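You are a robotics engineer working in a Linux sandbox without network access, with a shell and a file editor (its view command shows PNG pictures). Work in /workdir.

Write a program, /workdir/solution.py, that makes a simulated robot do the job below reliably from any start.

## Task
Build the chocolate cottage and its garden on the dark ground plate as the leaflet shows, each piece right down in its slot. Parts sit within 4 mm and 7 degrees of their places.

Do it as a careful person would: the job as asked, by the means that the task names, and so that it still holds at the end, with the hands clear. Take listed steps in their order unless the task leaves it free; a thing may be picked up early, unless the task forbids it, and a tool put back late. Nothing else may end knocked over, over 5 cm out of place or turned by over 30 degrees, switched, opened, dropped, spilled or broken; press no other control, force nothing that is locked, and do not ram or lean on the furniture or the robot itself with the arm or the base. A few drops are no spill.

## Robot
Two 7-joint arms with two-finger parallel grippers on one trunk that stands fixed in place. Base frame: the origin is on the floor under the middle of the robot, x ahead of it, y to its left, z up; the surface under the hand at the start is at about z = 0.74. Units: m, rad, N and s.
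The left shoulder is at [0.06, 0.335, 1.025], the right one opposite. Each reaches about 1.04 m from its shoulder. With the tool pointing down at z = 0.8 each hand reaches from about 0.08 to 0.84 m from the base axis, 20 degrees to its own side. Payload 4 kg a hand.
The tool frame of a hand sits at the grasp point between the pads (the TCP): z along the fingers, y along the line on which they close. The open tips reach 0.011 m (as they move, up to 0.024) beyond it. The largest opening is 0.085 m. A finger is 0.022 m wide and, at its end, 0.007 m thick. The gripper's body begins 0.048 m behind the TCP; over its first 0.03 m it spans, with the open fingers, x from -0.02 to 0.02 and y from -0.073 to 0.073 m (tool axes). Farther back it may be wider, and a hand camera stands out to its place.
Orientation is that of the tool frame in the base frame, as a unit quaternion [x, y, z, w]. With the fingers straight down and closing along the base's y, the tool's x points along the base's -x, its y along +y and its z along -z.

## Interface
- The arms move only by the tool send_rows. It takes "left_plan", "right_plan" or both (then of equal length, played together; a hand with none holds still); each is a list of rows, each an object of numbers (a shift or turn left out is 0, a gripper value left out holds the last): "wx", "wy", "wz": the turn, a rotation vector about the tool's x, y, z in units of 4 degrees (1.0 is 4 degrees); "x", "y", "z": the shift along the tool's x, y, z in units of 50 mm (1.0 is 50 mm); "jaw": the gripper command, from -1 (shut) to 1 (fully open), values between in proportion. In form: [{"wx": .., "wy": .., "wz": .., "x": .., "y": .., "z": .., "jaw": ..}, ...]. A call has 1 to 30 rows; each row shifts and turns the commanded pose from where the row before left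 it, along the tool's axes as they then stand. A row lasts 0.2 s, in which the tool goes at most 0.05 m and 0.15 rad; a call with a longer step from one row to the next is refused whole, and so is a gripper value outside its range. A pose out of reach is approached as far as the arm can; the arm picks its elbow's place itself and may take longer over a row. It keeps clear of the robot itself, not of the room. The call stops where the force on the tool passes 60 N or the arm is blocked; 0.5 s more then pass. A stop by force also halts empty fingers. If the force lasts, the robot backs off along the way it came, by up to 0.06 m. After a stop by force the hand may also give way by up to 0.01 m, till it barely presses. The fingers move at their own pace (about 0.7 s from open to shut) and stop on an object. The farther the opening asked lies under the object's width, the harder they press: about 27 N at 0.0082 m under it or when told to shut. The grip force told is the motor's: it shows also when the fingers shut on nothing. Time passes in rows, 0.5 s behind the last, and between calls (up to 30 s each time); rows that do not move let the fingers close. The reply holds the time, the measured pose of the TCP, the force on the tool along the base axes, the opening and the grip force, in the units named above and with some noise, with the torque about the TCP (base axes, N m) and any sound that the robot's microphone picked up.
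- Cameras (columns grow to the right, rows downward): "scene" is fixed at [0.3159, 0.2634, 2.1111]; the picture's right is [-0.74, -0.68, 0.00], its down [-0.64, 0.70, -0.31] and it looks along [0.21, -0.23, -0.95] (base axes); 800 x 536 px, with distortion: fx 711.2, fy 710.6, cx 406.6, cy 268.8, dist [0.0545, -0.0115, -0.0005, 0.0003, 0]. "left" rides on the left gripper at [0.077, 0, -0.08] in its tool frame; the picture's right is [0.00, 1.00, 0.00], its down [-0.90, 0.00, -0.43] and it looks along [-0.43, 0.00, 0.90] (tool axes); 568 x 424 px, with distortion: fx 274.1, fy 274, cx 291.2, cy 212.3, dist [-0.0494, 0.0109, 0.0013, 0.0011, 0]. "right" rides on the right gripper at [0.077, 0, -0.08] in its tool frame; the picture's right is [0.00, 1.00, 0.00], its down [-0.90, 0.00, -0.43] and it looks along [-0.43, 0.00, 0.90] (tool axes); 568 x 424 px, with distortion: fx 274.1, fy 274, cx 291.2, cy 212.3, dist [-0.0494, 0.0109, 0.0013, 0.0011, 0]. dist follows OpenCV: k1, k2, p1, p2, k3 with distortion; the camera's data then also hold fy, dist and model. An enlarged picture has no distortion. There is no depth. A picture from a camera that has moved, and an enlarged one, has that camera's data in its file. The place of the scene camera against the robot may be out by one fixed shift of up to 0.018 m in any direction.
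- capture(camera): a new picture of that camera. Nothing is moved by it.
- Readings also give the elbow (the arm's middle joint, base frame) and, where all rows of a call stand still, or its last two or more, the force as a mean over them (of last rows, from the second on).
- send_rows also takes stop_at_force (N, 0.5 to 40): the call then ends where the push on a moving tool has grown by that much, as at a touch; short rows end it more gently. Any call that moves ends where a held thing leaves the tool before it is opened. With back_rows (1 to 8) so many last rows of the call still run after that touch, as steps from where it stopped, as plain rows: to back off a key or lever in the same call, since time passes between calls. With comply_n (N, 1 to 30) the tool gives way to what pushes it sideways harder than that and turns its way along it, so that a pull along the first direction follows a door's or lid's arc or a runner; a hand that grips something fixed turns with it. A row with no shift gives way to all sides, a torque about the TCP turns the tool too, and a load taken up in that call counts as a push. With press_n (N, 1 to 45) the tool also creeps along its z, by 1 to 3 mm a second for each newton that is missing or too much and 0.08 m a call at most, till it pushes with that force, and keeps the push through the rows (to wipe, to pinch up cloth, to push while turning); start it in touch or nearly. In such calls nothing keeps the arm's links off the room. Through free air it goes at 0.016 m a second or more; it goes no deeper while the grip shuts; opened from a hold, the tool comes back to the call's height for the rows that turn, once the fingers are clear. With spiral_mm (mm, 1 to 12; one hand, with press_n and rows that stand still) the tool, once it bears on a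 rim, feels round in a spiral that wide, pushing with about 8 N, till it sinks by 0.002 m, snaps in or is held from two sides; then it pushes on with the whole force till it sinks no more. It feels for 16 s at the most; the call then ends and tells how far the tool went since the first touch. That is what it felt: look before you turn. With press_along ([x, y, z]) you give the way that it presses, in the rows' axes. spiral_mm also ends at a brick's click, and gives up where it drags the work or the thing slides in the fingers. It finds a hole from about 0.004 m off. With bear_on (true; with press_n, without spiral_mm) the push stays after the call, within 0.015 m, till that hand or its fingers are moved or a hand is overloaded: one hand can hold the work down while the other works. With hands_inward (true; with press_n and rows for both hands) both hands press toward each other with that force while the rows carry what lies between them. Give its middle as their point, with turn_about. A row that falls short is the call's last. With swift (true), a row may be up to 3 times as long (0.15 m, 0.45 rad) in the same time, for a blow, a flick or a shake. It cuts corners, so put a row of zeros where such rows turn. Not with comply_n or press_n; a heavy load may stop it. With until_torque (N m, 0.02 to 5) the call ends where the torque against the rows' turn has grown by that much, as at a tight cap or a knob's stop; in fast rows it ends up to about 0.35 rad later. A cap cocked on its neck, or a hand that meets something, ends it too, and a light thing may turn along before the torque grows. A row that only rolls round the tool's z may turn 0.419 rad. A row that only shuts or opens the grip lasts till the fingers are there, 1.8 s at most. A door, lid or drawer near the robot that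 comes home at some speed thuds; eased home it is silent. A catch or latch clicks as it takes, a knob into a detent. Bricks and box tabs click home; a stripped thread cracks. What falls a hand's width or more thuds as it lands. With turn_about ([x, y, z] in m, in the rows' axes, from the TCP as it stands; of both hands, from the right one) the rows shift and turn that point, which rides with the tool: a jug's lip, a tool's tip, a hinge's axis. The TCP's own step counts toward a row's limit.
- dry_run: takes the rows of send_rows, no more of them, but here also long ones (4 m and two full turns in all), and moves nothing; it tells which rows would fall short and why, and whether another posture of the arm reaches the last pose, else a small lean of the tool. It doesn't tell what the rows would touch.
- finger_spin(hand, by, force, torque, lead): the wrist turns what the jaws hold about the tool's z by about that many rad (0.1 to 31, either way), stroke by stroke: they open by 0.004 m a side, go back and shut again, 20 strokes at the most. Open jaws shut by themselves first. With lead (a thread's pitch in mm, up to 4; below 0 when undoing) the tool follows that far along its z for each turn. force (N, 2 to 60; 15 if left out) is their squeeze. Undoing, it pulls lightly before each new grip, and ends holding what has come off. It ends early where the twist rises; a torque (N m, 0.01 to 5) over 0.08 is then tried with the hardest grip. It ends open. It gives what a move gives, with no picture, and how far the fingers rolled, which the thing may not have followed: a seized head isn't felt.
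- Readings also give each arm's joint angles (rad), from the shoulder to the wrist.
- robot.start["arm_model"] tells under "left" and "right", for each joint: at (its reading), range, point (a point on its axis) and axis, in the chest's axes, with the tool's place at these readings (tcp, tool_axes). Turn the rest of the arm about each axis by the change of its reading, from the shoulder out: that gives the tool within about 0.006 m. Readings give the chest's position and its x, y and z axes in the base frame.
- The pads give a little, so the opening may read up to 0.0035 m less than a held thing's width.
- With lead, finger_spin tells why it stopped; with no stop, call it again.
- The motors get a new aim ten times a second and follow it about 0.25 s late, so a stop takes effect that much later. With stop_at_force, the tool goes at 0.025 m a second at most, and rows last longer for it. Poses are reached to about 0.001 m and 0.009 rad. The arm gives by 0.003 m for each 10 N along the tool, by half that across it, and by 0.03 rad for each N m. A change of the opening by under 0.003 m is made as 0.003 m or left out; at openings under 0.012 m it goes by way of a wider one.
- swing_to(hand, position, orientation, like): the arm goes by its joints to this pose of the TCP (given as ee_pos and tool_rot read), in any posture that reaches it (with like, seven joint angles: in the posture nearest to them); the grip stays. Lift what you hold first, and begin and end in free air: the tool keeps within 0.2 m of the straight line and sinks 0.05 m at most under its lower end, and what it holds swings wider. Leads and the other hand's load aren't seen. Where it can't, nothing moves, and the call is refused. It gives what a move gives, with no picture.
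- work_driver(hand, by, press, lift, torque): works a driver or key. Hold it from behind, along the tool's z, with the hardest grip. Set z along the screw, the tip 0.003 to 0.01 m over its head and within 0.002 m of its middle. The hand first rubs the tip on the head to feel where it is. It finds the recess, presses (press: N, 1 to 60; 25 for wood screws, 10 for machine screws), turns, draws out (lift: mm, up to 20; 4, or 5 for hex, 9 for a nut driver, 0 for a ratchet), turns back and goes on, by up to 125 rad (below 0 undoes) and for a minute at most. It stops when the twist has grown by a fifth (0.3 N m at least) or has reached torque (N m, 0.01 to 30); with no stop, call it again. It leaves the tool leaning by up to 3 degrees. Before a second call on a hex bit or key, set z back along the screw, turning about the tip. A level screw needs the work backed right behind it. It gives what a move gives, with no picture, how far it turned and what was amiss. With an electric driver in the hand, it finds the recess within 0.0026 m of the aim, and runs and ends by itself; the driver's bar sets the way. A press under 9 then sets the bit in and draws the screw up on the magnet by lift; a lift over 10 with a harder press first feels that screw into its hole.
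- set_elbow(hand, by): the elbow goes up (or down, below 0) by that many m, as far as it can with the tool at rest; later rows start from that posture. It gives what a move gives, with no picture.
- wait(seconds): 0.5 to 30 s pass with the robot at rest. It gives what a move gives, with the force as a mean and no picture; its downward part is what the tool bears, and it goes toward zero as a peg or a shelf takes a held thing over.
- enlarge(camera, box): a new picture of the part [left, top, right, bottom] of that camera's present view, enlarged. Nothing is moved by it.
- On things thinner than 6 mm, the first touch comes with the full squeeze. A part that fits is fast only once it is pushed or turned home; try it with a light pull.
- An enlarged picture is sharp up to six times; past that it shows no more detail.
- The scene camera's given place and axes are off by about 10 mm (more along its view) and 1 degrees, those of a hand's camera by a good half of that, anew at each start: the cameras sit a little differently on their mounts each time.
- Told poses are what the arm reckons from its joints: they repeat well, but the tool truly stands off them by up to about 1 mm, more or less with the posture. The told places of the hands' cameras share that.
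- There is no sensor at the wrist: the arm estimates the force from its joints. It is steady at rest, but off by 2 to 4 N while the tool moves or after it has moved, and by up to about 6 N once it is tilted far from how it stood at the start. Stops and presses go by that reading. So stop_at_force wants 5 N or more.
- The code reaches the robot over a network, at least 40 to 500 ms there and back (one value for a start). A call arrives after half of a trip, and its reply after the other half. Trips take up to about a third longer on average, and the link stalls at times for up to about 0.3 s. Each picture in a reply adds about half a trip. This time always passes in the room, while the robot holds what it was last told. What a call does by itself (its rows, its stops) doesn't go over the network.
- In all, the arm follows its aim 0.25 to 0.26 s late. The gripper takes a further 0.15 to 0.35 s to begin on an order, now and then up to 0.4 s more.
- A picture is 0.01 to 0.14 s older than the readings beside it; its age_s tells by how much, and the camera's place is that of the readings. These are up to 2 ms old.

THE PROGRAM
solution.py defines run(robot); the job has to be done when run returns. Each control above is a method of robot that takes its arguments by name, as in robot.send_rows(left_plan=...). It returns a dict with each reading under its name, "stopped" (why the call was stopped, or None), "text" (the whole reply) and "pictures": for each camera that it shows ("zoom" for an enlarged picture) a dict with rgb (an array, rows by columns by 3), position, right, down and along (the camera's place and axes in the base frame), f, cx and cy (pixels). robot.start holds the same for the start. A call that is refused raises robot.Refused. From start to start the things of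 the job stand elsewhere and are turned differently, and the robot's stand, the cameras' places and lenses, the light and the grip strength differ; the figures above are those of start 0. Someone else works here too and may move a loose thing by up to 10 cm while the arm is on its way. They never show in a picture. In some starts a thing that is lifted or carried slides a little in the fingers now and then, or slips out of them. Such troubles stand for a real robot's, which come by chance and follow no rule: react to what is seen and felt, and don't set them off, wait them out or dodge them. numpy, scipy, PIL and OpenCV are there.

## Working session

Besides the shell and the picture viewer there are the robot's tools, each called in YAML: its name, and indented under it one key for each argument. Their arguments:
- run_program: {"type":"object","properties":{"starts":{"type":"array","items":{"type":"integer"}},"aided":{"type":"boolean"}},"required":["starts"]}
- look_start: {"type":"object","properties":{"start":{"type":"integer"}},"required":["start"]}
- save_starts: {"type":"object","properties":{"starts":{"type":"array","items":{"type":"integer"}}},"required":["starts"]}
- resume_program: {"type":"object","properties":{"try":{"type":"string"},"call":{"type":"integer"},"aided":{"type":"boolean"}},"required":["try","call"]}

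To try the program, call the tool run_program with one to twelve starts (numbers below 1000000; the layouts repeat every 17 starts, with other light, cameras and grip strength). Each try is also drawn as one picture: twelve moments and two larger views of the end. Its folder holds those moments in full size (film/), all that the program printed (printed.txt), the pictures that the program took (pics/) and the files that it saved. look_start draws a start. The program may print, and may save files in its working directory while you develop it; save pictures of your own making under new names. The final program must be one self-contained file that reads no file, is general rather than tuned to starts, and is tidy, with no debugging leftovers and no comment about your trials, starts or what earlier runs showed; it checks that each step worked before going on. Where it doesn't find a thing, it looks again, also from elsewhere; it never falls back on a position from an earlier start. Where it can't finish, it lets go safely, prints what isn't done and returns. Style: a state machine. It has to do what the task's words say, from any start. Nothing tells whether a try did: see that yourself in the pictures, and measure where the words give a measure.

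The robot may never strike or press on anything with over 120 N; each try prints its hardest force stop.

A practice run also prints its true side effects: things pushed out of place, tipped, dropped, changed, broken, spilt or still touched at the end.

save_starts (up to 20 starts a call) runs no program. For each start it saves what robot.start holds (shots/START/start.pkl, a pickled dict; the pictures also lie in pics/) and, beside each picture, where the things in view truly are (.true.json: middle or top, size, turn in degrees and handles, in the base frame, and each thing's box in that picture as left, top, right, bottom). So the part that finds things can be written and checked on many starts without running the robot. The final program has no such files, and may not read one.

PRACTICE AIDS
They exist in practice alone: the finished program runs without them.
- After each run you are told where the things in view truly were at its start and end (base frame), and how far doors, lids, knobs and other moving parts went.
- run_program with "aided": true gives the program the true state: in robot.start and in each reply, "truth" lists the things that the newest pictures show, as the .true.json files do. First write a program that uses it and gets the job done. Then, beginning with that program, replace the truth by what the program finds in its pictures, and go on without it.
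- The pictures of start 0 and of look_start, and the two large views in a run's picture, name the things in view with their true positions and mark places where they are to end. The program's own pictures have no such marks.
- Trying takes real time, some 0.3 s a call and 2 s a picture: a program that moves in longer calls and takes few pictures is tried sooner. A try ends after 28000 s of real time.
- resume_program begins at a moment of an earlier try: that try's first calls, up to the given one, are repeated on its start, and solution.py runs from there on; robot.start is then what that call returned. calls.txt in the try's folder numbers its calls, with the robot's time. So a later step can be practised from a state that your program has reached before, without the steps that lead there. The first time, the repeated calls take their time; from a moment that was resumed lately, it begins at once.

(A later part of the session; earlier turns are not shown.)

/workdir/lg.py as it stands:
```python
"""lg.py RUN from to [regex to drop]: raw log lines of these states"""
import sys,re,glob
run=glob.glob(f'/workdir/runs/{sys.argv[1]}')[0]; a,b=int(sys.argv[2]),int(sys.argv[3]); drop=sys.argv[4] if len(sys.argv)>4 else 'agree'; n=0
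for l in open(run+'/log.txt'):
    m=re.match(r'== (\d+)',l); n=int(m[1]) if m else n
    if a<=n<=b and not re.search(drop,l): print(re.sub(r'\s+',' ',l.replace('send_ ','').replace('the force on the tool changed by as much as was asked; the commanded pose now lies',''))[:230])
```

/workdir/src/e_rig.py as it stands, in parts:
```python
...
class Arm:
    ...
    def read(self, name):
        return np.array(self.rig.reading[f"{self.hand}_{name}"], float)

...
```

run_program:
  starts: [0,1,2,3]

```text
start 0: the program ran to its end; ended at 317 s after 183 calls; force stops 0; side effects: none; picture: runs/015_start0/film.png
truly, at the start (base frame, m): chocolate ground plate middle [0.722, -0.071, 0.748], turned -95.0 degrees; chocolate gable middle [0.709, 0.341, 0.792], turned -82.0 degrees; chocolate gable middle [0.66, 0.334, 0.792], turned -82.0 degrees; chocolate side wall middle [0.61, 0.327, 0.775], turned -82.0 degrees; chocolate side wall middle [0.561, 0.32, 0.775], turned -82.0 degrees; pink chocolate door middle [0.578, 0.201, 0.77], turned -82.0 degrees; chocolate chimney middle [0.711, 0.22, 0.799], turned -82.0 degrees; toadstool stalk middle [0.642, 0.21, 0.76], turned -82.0 degrees; lower tree half middle [0.662, -0.295, 0.787], turned -98.0 degrees; upper tree half middle [0.65, -0.384, 0.794], turned -98.0 degrees; chocolate fence middle [0.613, -0.288, 0.762], turned -98.0 degrees; chocolate fence middle [0.6, -0.377, 0.762], turned -98.0 degrees; chocolate fence middle [0.563, -0.281, 0.762], turned -98.0 degrees; chocolate roof middle [0.789, -0.274, 0.749], turned -93.0 degrees; chocolate roof middle [0.832, -0.379, 0.749], turned -111.0 degrees; wafer roll middle [0.726, -0.507, 0.745], turned -119.0 degrees
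truly, at the end (base frame, m): chocolate ground plate middle [0.722, -0.071, 0.748], turned -95.0 degrees; chocolate gable middle [0.709, 0.341, 0.792], turned -82.0 degrees; chocolate gable middle [0.66, 0.334, 0.792], turned -82.0 degrees; chocolate side wall middle [0.61, 0.327, 0.775], turned -82.0 degrees; chocolate side wall middle [0.561, 0.32, 0.775], turned -82.0 degrees; pink chocolate door middle [0.578, 0.201, 0.77], turned -82.0 degrees; chocolate chimney middle [0.711, 0.22, 0.799], turned -82.0 degrees; toadstool stalk middle [0.642, 0.21, 0.76], turned -82.0 degrees; lower tree half middle [0.662, -0.295, 0.787], turned -98.0 degrees; upper tree half middle [0.65, -0.384, 0.794], turned -98.0 degrees; chocolate fence middle [0.613, -0.288, 0.762], turned -98.0 degrees; chocolate fence middle [0.6, -0.377, 0.762], turned -98.0 degrees; chocolate fence middle [0.563, -0.281, 0.762], turned -98.0 degrees; chocolate roof middle [0.789, -0.274, 0.749], turned -93.0 degrees; chocolate roof middle [0.832, -0.379, 0.749], turned -111.0 degrees; wafer roll middle [0.725, -0.508, 0.745], turned -119.0 degrees
wafer roll tilt 15 10.6:10.7/0.1,10.7/0.3 10.6:11.2/0.1,11.2/0.7 10.3:10.5/0.9,10.5/1.5 10.3:10.7/0.8,10.7/0.8 10:10.0/1.2,10.0/1.3 10:10.5/1.0,10.5/1.1 10:9.5/1.9,9.5/2.0 9.7:10.0/1.1,10.0/1.0 9.7:10.5/1.0,10.5/0.4 9.7:9.5/2.1,9.5/1.7 9.4:10.0/1.8,10.0/2.0 9.4:8.0/7.7,8.0/7.0 9.4:10.0/0.7,10.0/1.0z+1.0 10:10.0/0.1,10.0/0.1 10.3:10.0/0.0,10.0/0.1
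chimney top tilt 30 17.2:17.3/0.1,17.3/0.1 16.8:17.3/0.0,17.3/0.1 16.4:16.5/0.0,16.5/0.1 16.4:16.5/0.0,16.5/0.1 16:16.5/0.0,16.5/0.0 16:16.5/0.1,16.5/0.0 15.5:15.2/0.0,15.2/0.1 15.5:15.2/0.1,15.2/0.1 15:15.2/0.1,15.2/0.1 15:15.2/0.0,15.2/0.0 16.4:16.5/0.1,16.5/0.0
toadstool hat tilt 30 36.5:36.5/0.9,36.7/0.8 36:36.5/1.1,36.5/0.9 35.5:36.0/1.8,36.0/2.0 35:36.0/1.8,36.0/2.5 35:36.0/2.4,36.0/2.8 34.5:36.0/2.6,36.0/3.0 34.5:36.0/2.7,36.0/2.5 34:35.5/4.2,35.5/4.0 34:35.5/3.4,35.5/3.1 33.5:35.5/4.0,35.5/4.5z+0.8 33.5:35.2/4.7,35.2/4.5z+0.5 35:36.0/2.2,36.0/2.0

start 1: the program ran to its end; ended at 350 s after 193 calls; force stops 0; side effects: ct pot broken; picture: runs/015_start1/film.png
truly, at the start (base frame, m): chocolate ground plate middle [0.705, -0.03, 0.748], turned -64.0 degrees; chocolate gable middle [0.7, 0.329, 0.792], turned -93.0 degrees; chocolate gable middle [0.65, 0.331, 0.792], turned -93.0 degrees; chocolate side wall middle [0.6, 0.334, 0.775], turned -93.0 degrees; chocolate side wall middle [0.55, 0.337, 0.775], turned -93.0 degrees; pink chocolate door middle [0.543, 0.217, 0.77], turned -93.0 degrees; chocolate chimney middle [0.678, 0.21, 0.799], turned -93.0 degrees; toadstool stalk middle [0.608, 0.214, 0.76], turned -93.0 degrees; lower tree half middle [0.677, -0.336, 0.787], turned -97.0 degrees; upper tree half middle [0.665, -0.426, 0.794], turned -97.0 degrees; chocolate fence middle [0.627, -0.33, 0.762], turned -97.0 degrees; chocolate fence middle [0.616, -0.419, 0.762], turned -97.0 degrees; chocolate fence middle [0.578, -0.324, 0.762], turned -97.0 degrees; chocolate roof middle [0.83, -0.28, 0.749], turned -86.0 degrees; chocolate roof middle [0.87, -0.384, 0.749], turned -97.0 degrees; wafer roll middle [0.785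, -0.482, 0.745], turned -90.0 degrees
truly, at the end (base frame, m): chocolate ground plate middle [0.705, -0.03, 0.748], turned -64.0 degrees; chocolate gable middle [0.7, 0.329, 0.792], turned -93.0 degrees; chocolate gable middle [0.65, 0.331, 0.792], turned -93.0 degrees; chocolate side wall middle [0.6, 0.334, 0.775], turned -93.0 degrees; chocolate side wall middle [0.55, 0.337, 0.775], turned -93.0 degrees; pink chocolate door middle [0.543, 0.217, 0.77], turned -93.0 degrees; chocolate chimney middle [0.678, 0.21, 0.799], turned -93.0 degrees; toadstool stalk middle [0.608, 0.214, 0.76], turned -93.0 degrees; lower tree half middle [0.677, -0.336, 0.787], turned -97.0 degrees; upper tree half middle [0.665, -0.426, 0.794], turned -97.0 degrees; chocolate fence middle [0.627, -0.33, 0.762], turned -97.0 degrees; chocolate fence middle [0.616, -0.419, 0.762], turned -97.0 degrees; chocolate fence middle [0.578, -0.324, 0.762], turned -97.0 degrees; chocolate roof middle [0.83, -0.28, 0.749], turned -86.0 degrees; chocolate roof middle [0.87, -0.384, 0.749], turned -97.0 degrees; wafer roll middle [0.785, -0.483, 0.745], turned -89.0 degrees
wafer roll tilt 15 10.6:10.9/0.6,10.9/0.0 10.6:10.9/0.1,10.9/0.0 10.3:10.5/1.1,10.5/0.9 10.3:10.9/1.5,10.9/1.2 10:9.5/1.7,9.5/2.3 10:9.9/1.7,9.9/1.8 10:9.9/1.2,9.9/1.2 9.7:10.5/1.2,10.5/0.4 9.7:9.5/2.8,9.5/2.3 9.7:9.5/2.0,9.5/2.4 9.4:9.5/2.2,9.5/2.3 9.4:9.5/2.1,9.5/1.8 9.4:9.9/1.3,9.9/1.3 10:9.9/1.4,9.9/1.2 10.3:10.5/1.3,10.5/1.2
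chimney top tilt 30 17.2:17.7/1.8,17.7/1.9 16.8:17.3/3.4,17.3/3.1 16.4:17.3/3.7,17.3/3.2 16.4:17.3/3.1,17.3/3.2 16:17.3/4.2,17.3/3.6 16:17.3/3.1,17.3/3.7 15.5:17.3/6.1,17.3/6.4 15.5:17.3/4.2,17.3/4.4 15:17.3/6.7,17.3/7.0 15:16.7/7.4,16.7/7.2 16.4:25.8/0.1,16.0/0.1
toadstool hat tilt 30 36.5:36.7/0.1,36.7/0.1 36:36.4/1.2,36.4/1.4 35.5:36.0/1.8,36.0/2.2 35:36.0/2.5,36.0/2.9 35:36.0/3.3,36.0/3.3 34.5:35.7/3.6,35.7/4.0 34.5:35.7/3.5,35.7/3.9 34:35.7/6.4,35.7/5.8z+0.4 34:35.7/4.5,35.7/5.1z+0.4 33.5:35.4/6.1,35.4/6.5 33.5:35.4/8.2,35.4/7.9 35:35.7/3.8,35.7/3.8

start 2: the program ran to its end; ended at 319 s after 187 calls; force stops 0; side effects: none; picture: runs/015_start2/film.png
truly, at the start (base frame, m): chocolate ground plate middle [0.699, -0.049, 0.748], turned -85.0 degrees; chocolate gable middle [0.697, 0.32, 0.792], turned -81.0 degrees; chocolate gable middle [0.647, 0.311, 0.792], turned -81.0 degrees; chocolate side wall middle [0.598, 0.303, 0.775], turned -81.0 degrees; chocolate side wall middle [0.549, 0.295, 0.775], turned -81.0 degrees; pink chocolate door middle [0.568, 0.177, 0.77], turned -81.0 degrees; chocolate chimney middle [0.701, 0.199, 0.799], turned -81.0 degrees; toadstool stalk middle [0.632, 0.187, 0.76], turned -81.0 degrees; lower tree half middle [0.656, -0.302, 0.787], turned -96.0 degrees; upper tree half middle [0.646, -0.392, 0.794], turned -96.0 degrees; chocolate fence middle [0.606, -0.297, 0.762], turned -96.0 degrees; chocolate fence middle [0.597, -0.386, 0.762], turned -96.0 degrees; chocolate fence middle [0.557, -0.291, 0.762], turned -96.0 degrees; chocolate roof middle [0.777, -0.248, 0.749], turned -102.0 degrees; chocolate roof middle [0.891, -0.366, 0.749], turned -114.0 degrees; wafer roll middle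 [0.695, -0.487, 0.745], turned -55.0 degrees
truly, at the end (base frame, m): chocolate ground plate middle [0.699, -0.049, 0.748], turned -85.0 degrees; chocolate gable middle [0.697, 0.32, 0.792], turned -81.0 degrees; chocolate gable middle [0.647, 0.311, 0.792], turned -81.0 degrees; chocolate side wall middle [0.598, 0.303, 0.775], turned -81.0 degrees; chocolate side wall middle [0.549, 0.295, 0.775], turned -81.0 degrees; pink chocolate door middle [0.568, 0.177, 0.77], turned -81.0 degrees; chocolate chimney middle [0.701, 0.199, 0.799], turned -81.0 degrees; toadstool stalk middle [0.632, 0.187, 0.76], turned -81.0 degrees; lower tree half middle [0.656, -0.302, 0.787], turned -96.0 degrees; upper tree half middle [0.646, -0.392, 0.794], turned -96.0 degrees; chocolate fence middle [0.606, -0.297, 0.762], turned -96.0 degrees; chocolate fence middle [0.597, -0.386, 0.762], turned -96.0 degrees; chocolate fence middle [0.557, -0.291, 0.762], turned -96.0 degrees; chocolate roof middle [0.777, -0.248, 0.749], turned -102.0 degrees; chocolate roof middle [0.891, -0.366, 0.749], turned -114.0 degrees; wafer roll middle [0.696, -0.488, 0.745], turned -55.0 degrees
wafer roll tilt 15 10.6:10.7/1.0,10.7/0.5 10.6:10.7/0.6,10.7/0.3 10.3:10.7/0.0,10.7/0.1 10.3:10.4/0.7,10.4/1.2 10:10.7/0.1,10.7/1.2 10:10.0/1.2,10.0/1.1 10:10.7/1.0,10.7/1.3 9.7:10.0/0.9,10.0/1.0 9.7:10.7/0.9,10.7/1.1 9.7:10.0/1.3,10.0/1.5 9.4:6.7/15.4,10.0/0.0 9.4:9.6/0.1,9.6/0.0 9.4:9.6/0.0,9.6/0.0 10:9.2/0.0,9.2/0.0 10.3:10.4/0.1,10.4/0.3
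chimney top tilt 45 17.2:18.1/1.1,18.1/0.9 16.8:16.6/19.6,17.8/1.6 16.4:17.0/7.1,24.1/1.6 16.4:17.0/2.4,17.8/2.5 16:17.0/4.9,17.0/4.9 16:17.0/4.7,17.0/4.5 15.5:17.0/4.1,17.0/4.3 15.5:17.0/4.7,17.0/5.1 15:17.0/6.9,17.0/6.3 15:17.0/5.5,17.0/5.7 16.4:17.8/2.7,17.8/3.0
toadstool hat tilt 30 36.5:36.6/0.1,36.6/0.1z-0.9 36:36.3/0.5,36.3/0.7 35.5:35.9/1.2,35.9/1.0 35:35.9/1.3,35.9/1.1 35:35.9/2.3,35.9/1.8 34.5:35.2/4.4,44.0/0.2 34.5:35.5/0.0,34.8/6.1 34:35.2/4.1,35.2/3.6 34:35.2/4.1,35.2/4.3 33.5:35.2/4.1,35.2/3.8 33.5:35.2/4.2,35.2/4.6 35:35.5/1.5,35.5/1.2

start 3: the program ran to its end; ended at 341 s after 191 calls; force stops 0; side effects: none; picture: runs/015_start3/film.png
truly, at the start (base frame, m): chocolate ground plate middle [0.733, -0.051, 0.748], turned -79.0 degrees; chocolate gable middle [0.687, 0.321, 0.792], turned -86.0 degrees; chocolate gable middle [0.637, 0.318, 0.792], turned -86.0 degrees; chocolate side wall middle [0.587, 0.314, 0.775], turned -86.0 degrees; chocolate side wall middle [0.537, 0.31, 0.775], turned -86.0 degrees; pink chocolate door middle [0.546, 0.191, 0.77], turned -86.0 degrees; chocolate chimney middle [0.681, 0.201, 0.799], turned -86.0 degrees; toadstool stalk middle [0.611, 0.195, 0.76], turned -86.0 degrees; lower tree half middle [0.65, -0.273, 0.787], turned -81.0 degrees; upper tree half middle [0.665, -0.362, 0.794], turned -81.0 degrees; chocolate fence middle [0.601, -0.281, 0.762], turned -81.0 degrees; chocolate fence middle [0.616, -0.37, 0.762], turned -81.0 degrees; chocolate fence middle [0.552, -0.289, 0.762], turned -81.0 degrees; chocolate roof middle [0.778, -0.278, 0.749], turned -100.0 degrees; chocolate roof middle [0.792, -0.383, 0.749], turned -92.0 degrees; wafer roll middle [0.692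, -0.506, 0.745], turned -71.0 degrees
truly, at the end (base frame, m): chocolate ground plate middle [0.733, -0.051, 0.748], turned -79.0 degrees; chocolate gable middle [0.687, 0.321, 0.792], turned -86.0 degrees; chocolate gable middle [0.637, 0.318, 0.792], turned -86.0 degrees; chocolate side wall middle [0.587, 0.314, 0.775], turned -86.0 degrees; chocolate side wall middle [0.537, 0.31, 0.775], turned -86.0 degrees; pink chocolate door middle [0.546, 0.191, 0.77], turned -86.0 degrees; chocolate chimney middle [0.681, 0.201, 0.799], turned -86.0 degrees; toadstool stalk middle [0.611, 0.195, 0.76], turned -86.0 degrees; lower tree half middle [0.65, -0.273, 0.787], turned -81.0 degrees; upper tree half middle [0.665, -0.362, 0.794], turned -81.0 degrees; chocolate fence middle [0.601, -0.281, 0.762], turned -81.0 degrees; chocolate fence middle [0.616, -0.37, 0.762], turned -81.0 degrees; chocolate fence middle [0.552, -0.289, 0.762], turned -81.0 degrees; chocolate roof middle [0.778, -0.278, 0.749], turned -100.0 degrees; chocolate roof middle [0.792, -0.383, 0.749], turned -92.0 degrees; wafer roll middle [0.692, -0.505, 0.745], turned -71.0 degrees
wafer roll tilt 15 10.6:10.4/0.8,10.4/1.1 10.6:10.8/0.4,10.8/0.7 10.3:10.8/0.2,10.8/0.3 10.3:10.0/1.6,10.0/0.3 10:10.4/0.9,10.4/1.1 10:10.0/1.6,10.0/1.8 10:10.0/1.1,10.0/1.6 9.7:10.4/1.4,10.4/0.8 9.7:10.0/2.3,10.0/1.6 9.7:10.0/1.8,10.0/1.3 9.4:8.0/6.8,8.0/7.4 9.4:10.0/0.7,10.0/0.7 9.4:10.0/0.6,10.0/0.3 10:10.0/0.0,10.0/0.0 10.3:10.0/0.1,10.0/0.0
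chimney top tilt 45 17.2:17.6/0.1,17.6/0.0 16.8:17.2/1.5,17.2/1.4 16.4:16.8/1.6,16.8/1.4 16.4:17.2/0.8,17.2/0.6 16:16.8/1.7,16.8/1.3 16:16.8/1.8,16.8/2.4 15.5:16.8/2.2,16.8/2.0 15.5:16.8/2.4,16.8/2.6 15:16.8/4.4,16.8/3.9 15:16.4/5.3,16.4/5.3 16.4:16.8/1.5,16.8/1.1
toadstool hat tilt 30 36.5:36.4/0.0,36.4/0.0 36:36.4/0.0,36.4/0.1 35.5:35.6/0.5,35.6/1.0 35:35.2/1.7,35.2/1.6 35:35.6/0.9,35.6/1.0 34.5:35.2/1.7,35.2/1.4 34.5:35.2/1.5,35.2/2.0 34:35.2/2.2,35.2/2.8 34:35.2/2.2,35.2/2.4 33.5:34.4/1.3,34.8/2.7z-0.7 33.5:34.8/1.9,37.2/0.0z+0.7 35:35.2/0.5,35.2/0.6
```

```bash
cd /workdir && sed -n 1,3p runs/015_start2/calls.txt | cut -c1-250; grep -n "" runs/015_start2/calls.txt | sed -n '95,112p' | cut -c1-200; python3 lg.py 015_start0 0 99 'jaw|agree (ground|house|garden|roof)' | cut -c1-170 | tail -52
```

```text
1 2.7 s swing_to
2 3.0 s capture
3 3.6 s enlarge
95:95 188.2 s swing_to
96:96 189.7 s send_rows
97:97 189.9 s enlarge
98:98 192.1 s send_rows
99:99 193.3 s send_rows
100:100 197.9 s send_rows
101:101 198.8 s send_rows
102:102 199.7 s send_rows
103:103 201.0 s send_rows
104:104 202.3 s send_rows
105:105 203.6 s wait
106:106 204.9 s send_rows
107:107 206.4 s send_rows
108:108 207.6 s wait
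109:109 209.0 s send_rows
110:110 210.1 s send_rows
111:111 211.3 s wait
112:112 212.6 s send_rows
 24 swing r n0 [ 693.3 -182.5 897.4] F [-1. -1. -0.] open 85.3 0.1 t 60 dq 0.01 
 26 swing r n0 [ 400. -400.1 1019.6] F [-1. 0. -1.] open 85.3 0.1 t 64 dq 0.07 
 27 swing l n0 [627.1 329.9 976.1] F [-0. 0. 0.] open 85.3 0.0 t 80 dq 0.03 
 agree chimney top 0.98 n60 pic13 
 31 swing r n0 [ 608.7 -364.9 985.5] F [-2. 1. -1.] open 85.3 0.1 t 94 dq 0.02 
 agree wafer roll 1.00 n82 pic18 
 37 swing l n0 [721.8 254. 950.4] F [-1. 0. -2.] open 85.3 0.0 t 100 dq 0.03 
 agree toadstool hat 0.96 n50 pic20 
 ground plate [721.8 -71.9 748.4] yaw -95.4 tilt 0.0 
 house rack [641.7 275.3 745.9] yaw -81.9 tilt 0.0 
 garden rack [ 607.2 -327.5 745.9] yaw -98.2 tilt 0.0 
 roof [ 789.9 -274.1 748.6] yaw -93.3 tilt 0.0 
 roof [ 833. -380.1 748.6] yaw -111.3 tilt 0.0 
 wafer roll [ 726.3 -507.5 745.4] yaw 61.3 tilt 90.0 
 toadstool hat [801.8 166.8 749.5] yaw -0.4 tilt 0.0 
 chimney top [789.1 293.5 749. ] yaw -0.4 tilt 0.0 
 level 0.7398795639825859 [-0.32 2.31 -9.43 0.19 0.2 -0.48] [ 1.32 -5.56 6.52 0.28 -0.71 -0. ] 
== 2 CHOOSE [wafer roll] call 39 t 100 cpu 8 
 PLAN 1.5 right w11 tilt 15 back 0 rise 70 -> right w11 tilt 15 back 0 rise 40 cpu 2.0 
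== 3 LOCATE [wafer roll] call 39 t 100 cpu 10 
 40 swing r n0 [ 673.9 -478.7 892.5] F [ 0. 1. -0.] open 85.3 0.1 t 111 dq 0.06 
 41 r n1 [ 673.8 -478.8 881.2] F [-0. 1. -0.] open 85.3 0.0 t 112 
 agree wafer roll 0.98 n86 pic21 
 AT wafer roll [ 725.9 -508.2 745.4] yaw 61.2 tilt 90.0 
 44 r n2 [ 683.6 -484.6 837. ] F [-0. 0. 3.] open 22.7 0.1 t 115 
 45 r n19 [ 683.6 -484.5 767.9] F [-1. -1. 2.] open 22.7 0.0 t 120 
 92 r n4 [ 683. -485. 787.9] F [-0. 1. -0.] open 23.2 0.1 t 178 
 93 r n2 [ 684.2 -484.1 837.5] F [-1. 1. -2.] open 23.2 0.1 t 179 
== 4 CHOOSE [chimney top] call 93 t 179 cpu 11 
 PLAN 2.0 left w17 tilt 30 back 0 rise 135 -> left w17 tilt 30 back 0 rise 40 cpu 3.0 
== 5 LOCATE [chimney top] call 93 t 179 cpu 14 
 94 swing l n0 [763.6 286.4 945.3] F [-1. -1. 0.] open 85.3 0.1 t 194 dq 0.10 
 agree chimney top 1.00 n48 pic22 
 AT chimney top [788.7 293.1 749. ] yaw -0.4 tilt 0.0 
 97 l n2 [785.2 290.4 906.1] F [ 0. -0. -1.] open 29.3 0.1 t 196 
 98 l n30 [783.3 293.6 787.6] F [-0. -1. 0.] open 29.3 0.0 t 203 
 99 l n5 [782.9 293.3 771.8] F [ 0. -1. 1.] open 29.3 0.0 t 205 
 100 l n1 [784.1 292.6 771.7] F [-1. -1. 0.] open 29.3 0.0 t 206 
 101 l n1 [784. 292.6 770.5] F [-0. -1. 0.] open 29.3 0.1 t 207 
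 136 l n4 [784.7 292.9 790.4] F [-1. -1. -0.] open 29.3 0.1 t 250 
 137 l n4 [783.8 292.7 906.4] F [ 1. -1. 0.] open 29.3 0.0 t 252 
== 6 CHOOSE [toadstool hat] call 137 t 252 cpu 14 
 PLAN 2.6 left w36 tilt 30 back 0 rise 135 -> left w36 tilt 30 back 0 rise 75 cpu 2.0 
== 7 LOCATE [toadstool hat] call 137 t 252 cpu 16 
 139 l n5 [775.4 166.5 940.7] F [-1. -1. -0.] open 85.3 0.1 t 257 
 agree toadstool hat 1.00 n72 pic23 
 AT toadstool hat [800.8 166.1 749.5] yaw -0.6 tilt 0.0 
 142 l n2 [797.8 166.2 901.8] F [-0. 1. 1.] open 48.5 0.1 t 260 
 143 l n30 [796.9 166.2 782.3] F [0. 0. 0.] open 48.5 0.1 t 267 
 144 l n4 [797.3 165.9 766.6] F [-0. -1. -1.] open 48.5 0.1 t 268 
 182 l n4 [797.1 166.4 786.9] F [-1. -1. -1.] open 48.8 0.1 t 315 
 183 l n4 [796.9 165.6 901.2] F [0. 0. 0.] open 48.8 0.1 t 317 
```

```bash
cd /workdir && ls runs/015_start0/film; python3 - <<'E'
import cv2,glob,os,numpy as np
for s in (0,1,2,3):
    L=open(f'/workdir/runs/015_start{s}/calls.txt').read().splitlines(); t=[float(l.split()[1]) for l in L]; c=[l.split()[-1] for l in L]
    print(s,' '.join(f'{t[i-1]-t[i-2]:.1f}' for i in range(len(t)) if c[i]=='wait'))
E
```

```text
00_0s.png
01_19s.png
02_39s.png
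03_80s.png
04_111s.png
05_134s.png
06_149s.png
07_175s.png
08_216s.png
09_256s.png
10_284s.png
11_317s.png
0 1.3 1.3 1.3 1.5 1.3 1.3 1.1 1.7 1.3 1.3 1.1 1.5 1.3 1.3 1.1 1.2 1.1 1.1 1.4 1.2 1.3 1.3 1.3 1.3 1.2 1.3 1.2 1.2 1.3 1.3 1.3 1.3 1.1 1.3 1.1 1.2 1.3 1.3
1 1.3 1.3 1.3 1.5 1.3 1.3 1.3 1.5 1.3 1.3 1.3 1.3 1.3 1.3 1.3 1.1 1.3 1.1 1.5 1.3 1.3 1.3 1.3 1.3 1.3 2.5 1.3 1.5 1.3 1.5 1.3 1.3 1.3 1.5 1.3 1.3 1.3 1.3
2 1.3 1.5 1.1 1.3 1.1 1.1 1.2 1.3 1.4 1.4 1.3 1.3 1.4 1.5 1.3 1.3 1.5 1.1 2.5 1.6 1.3 1.4 1.7 1.1 1.5 1.4 1.3 1.3 1.1 1.4 1.4 1.4 2.1 1.7 1.3 2.0 1.3 1.4
3 1.3 1.3 1.3 1.8 1.2 1.4 1.4 1.4 1.2 1.4 1.6 1.4 1.4 1.4 1.4 1.3 1.4 1.3 1.4 1.5 1.4 1.4 1.4 1.4 2.0 1.1 1.1 1.5 1.3 1.4 1.4 1.4 1.2 1.4 1.4 3.0 2.2 1.3
```

View /workdir/runs/015_start0/film.png

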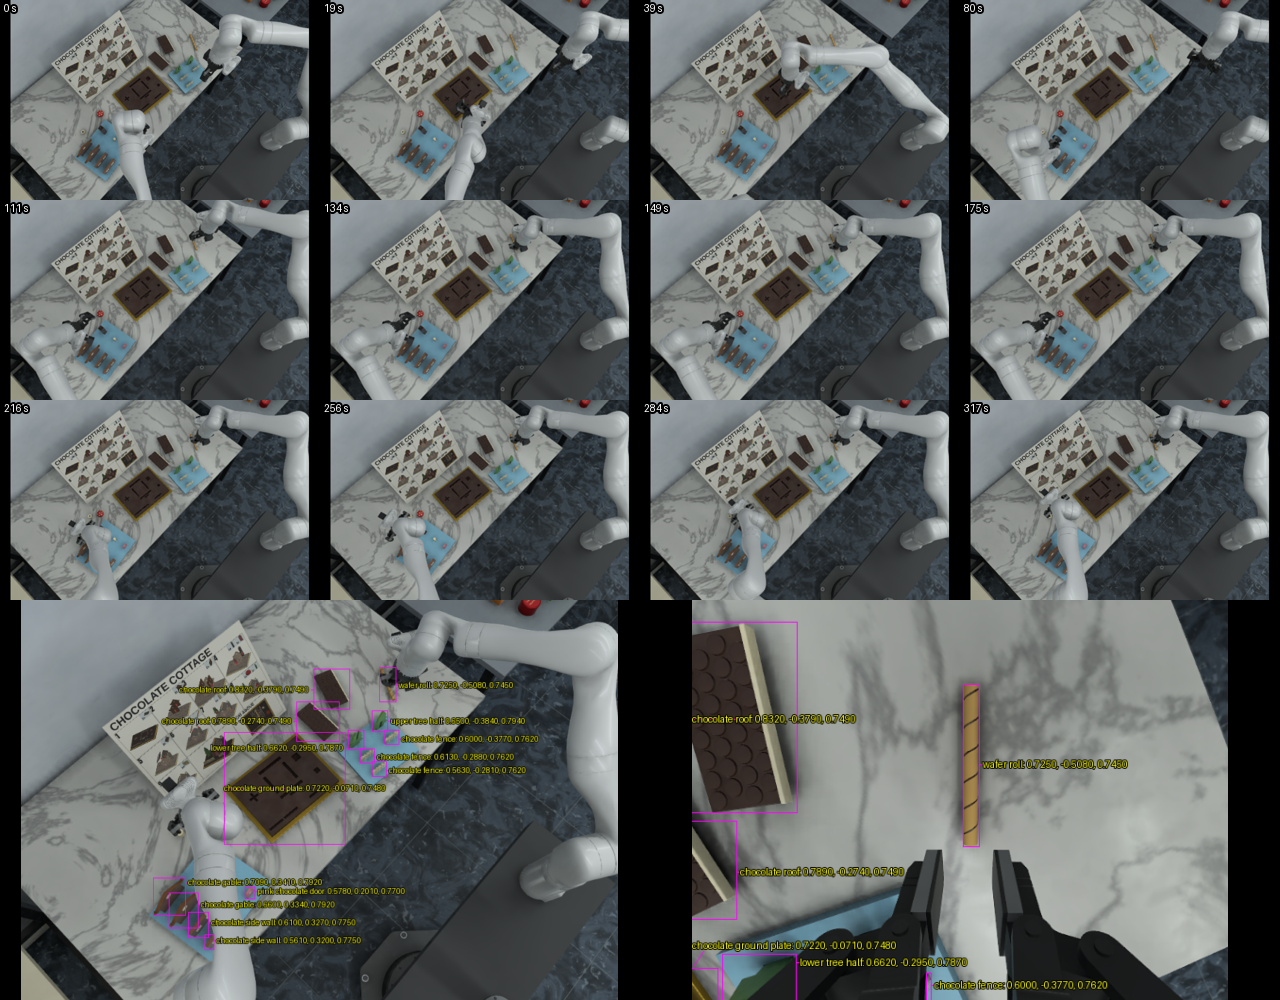

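```bash
cd /workdir && python3 - <<'E'
import cv2,glob,numpy as np
fs=sorted(glob.glob('/workdir/runs/015_start0/film/*.png'))
ims=[cv2.imread(fs[i]) for i in (2,7,8,9,10,11)]; print(ims[0].shape)
h,w=ims[0].shape[:2]; s=w/800
c=[cv2.resize(i[int(230*s):int(400*s),int(110*s):int(310*s)],(500,425),interpolation=cv2.INTER_CUBIC) for i in ims]
cv2.imwrite('/workdir/v/m.png',np.vstack([np.hstack(c[:3]),np.hstack(c[3:])]))
E
```

```text
(400, 640, 3)
```

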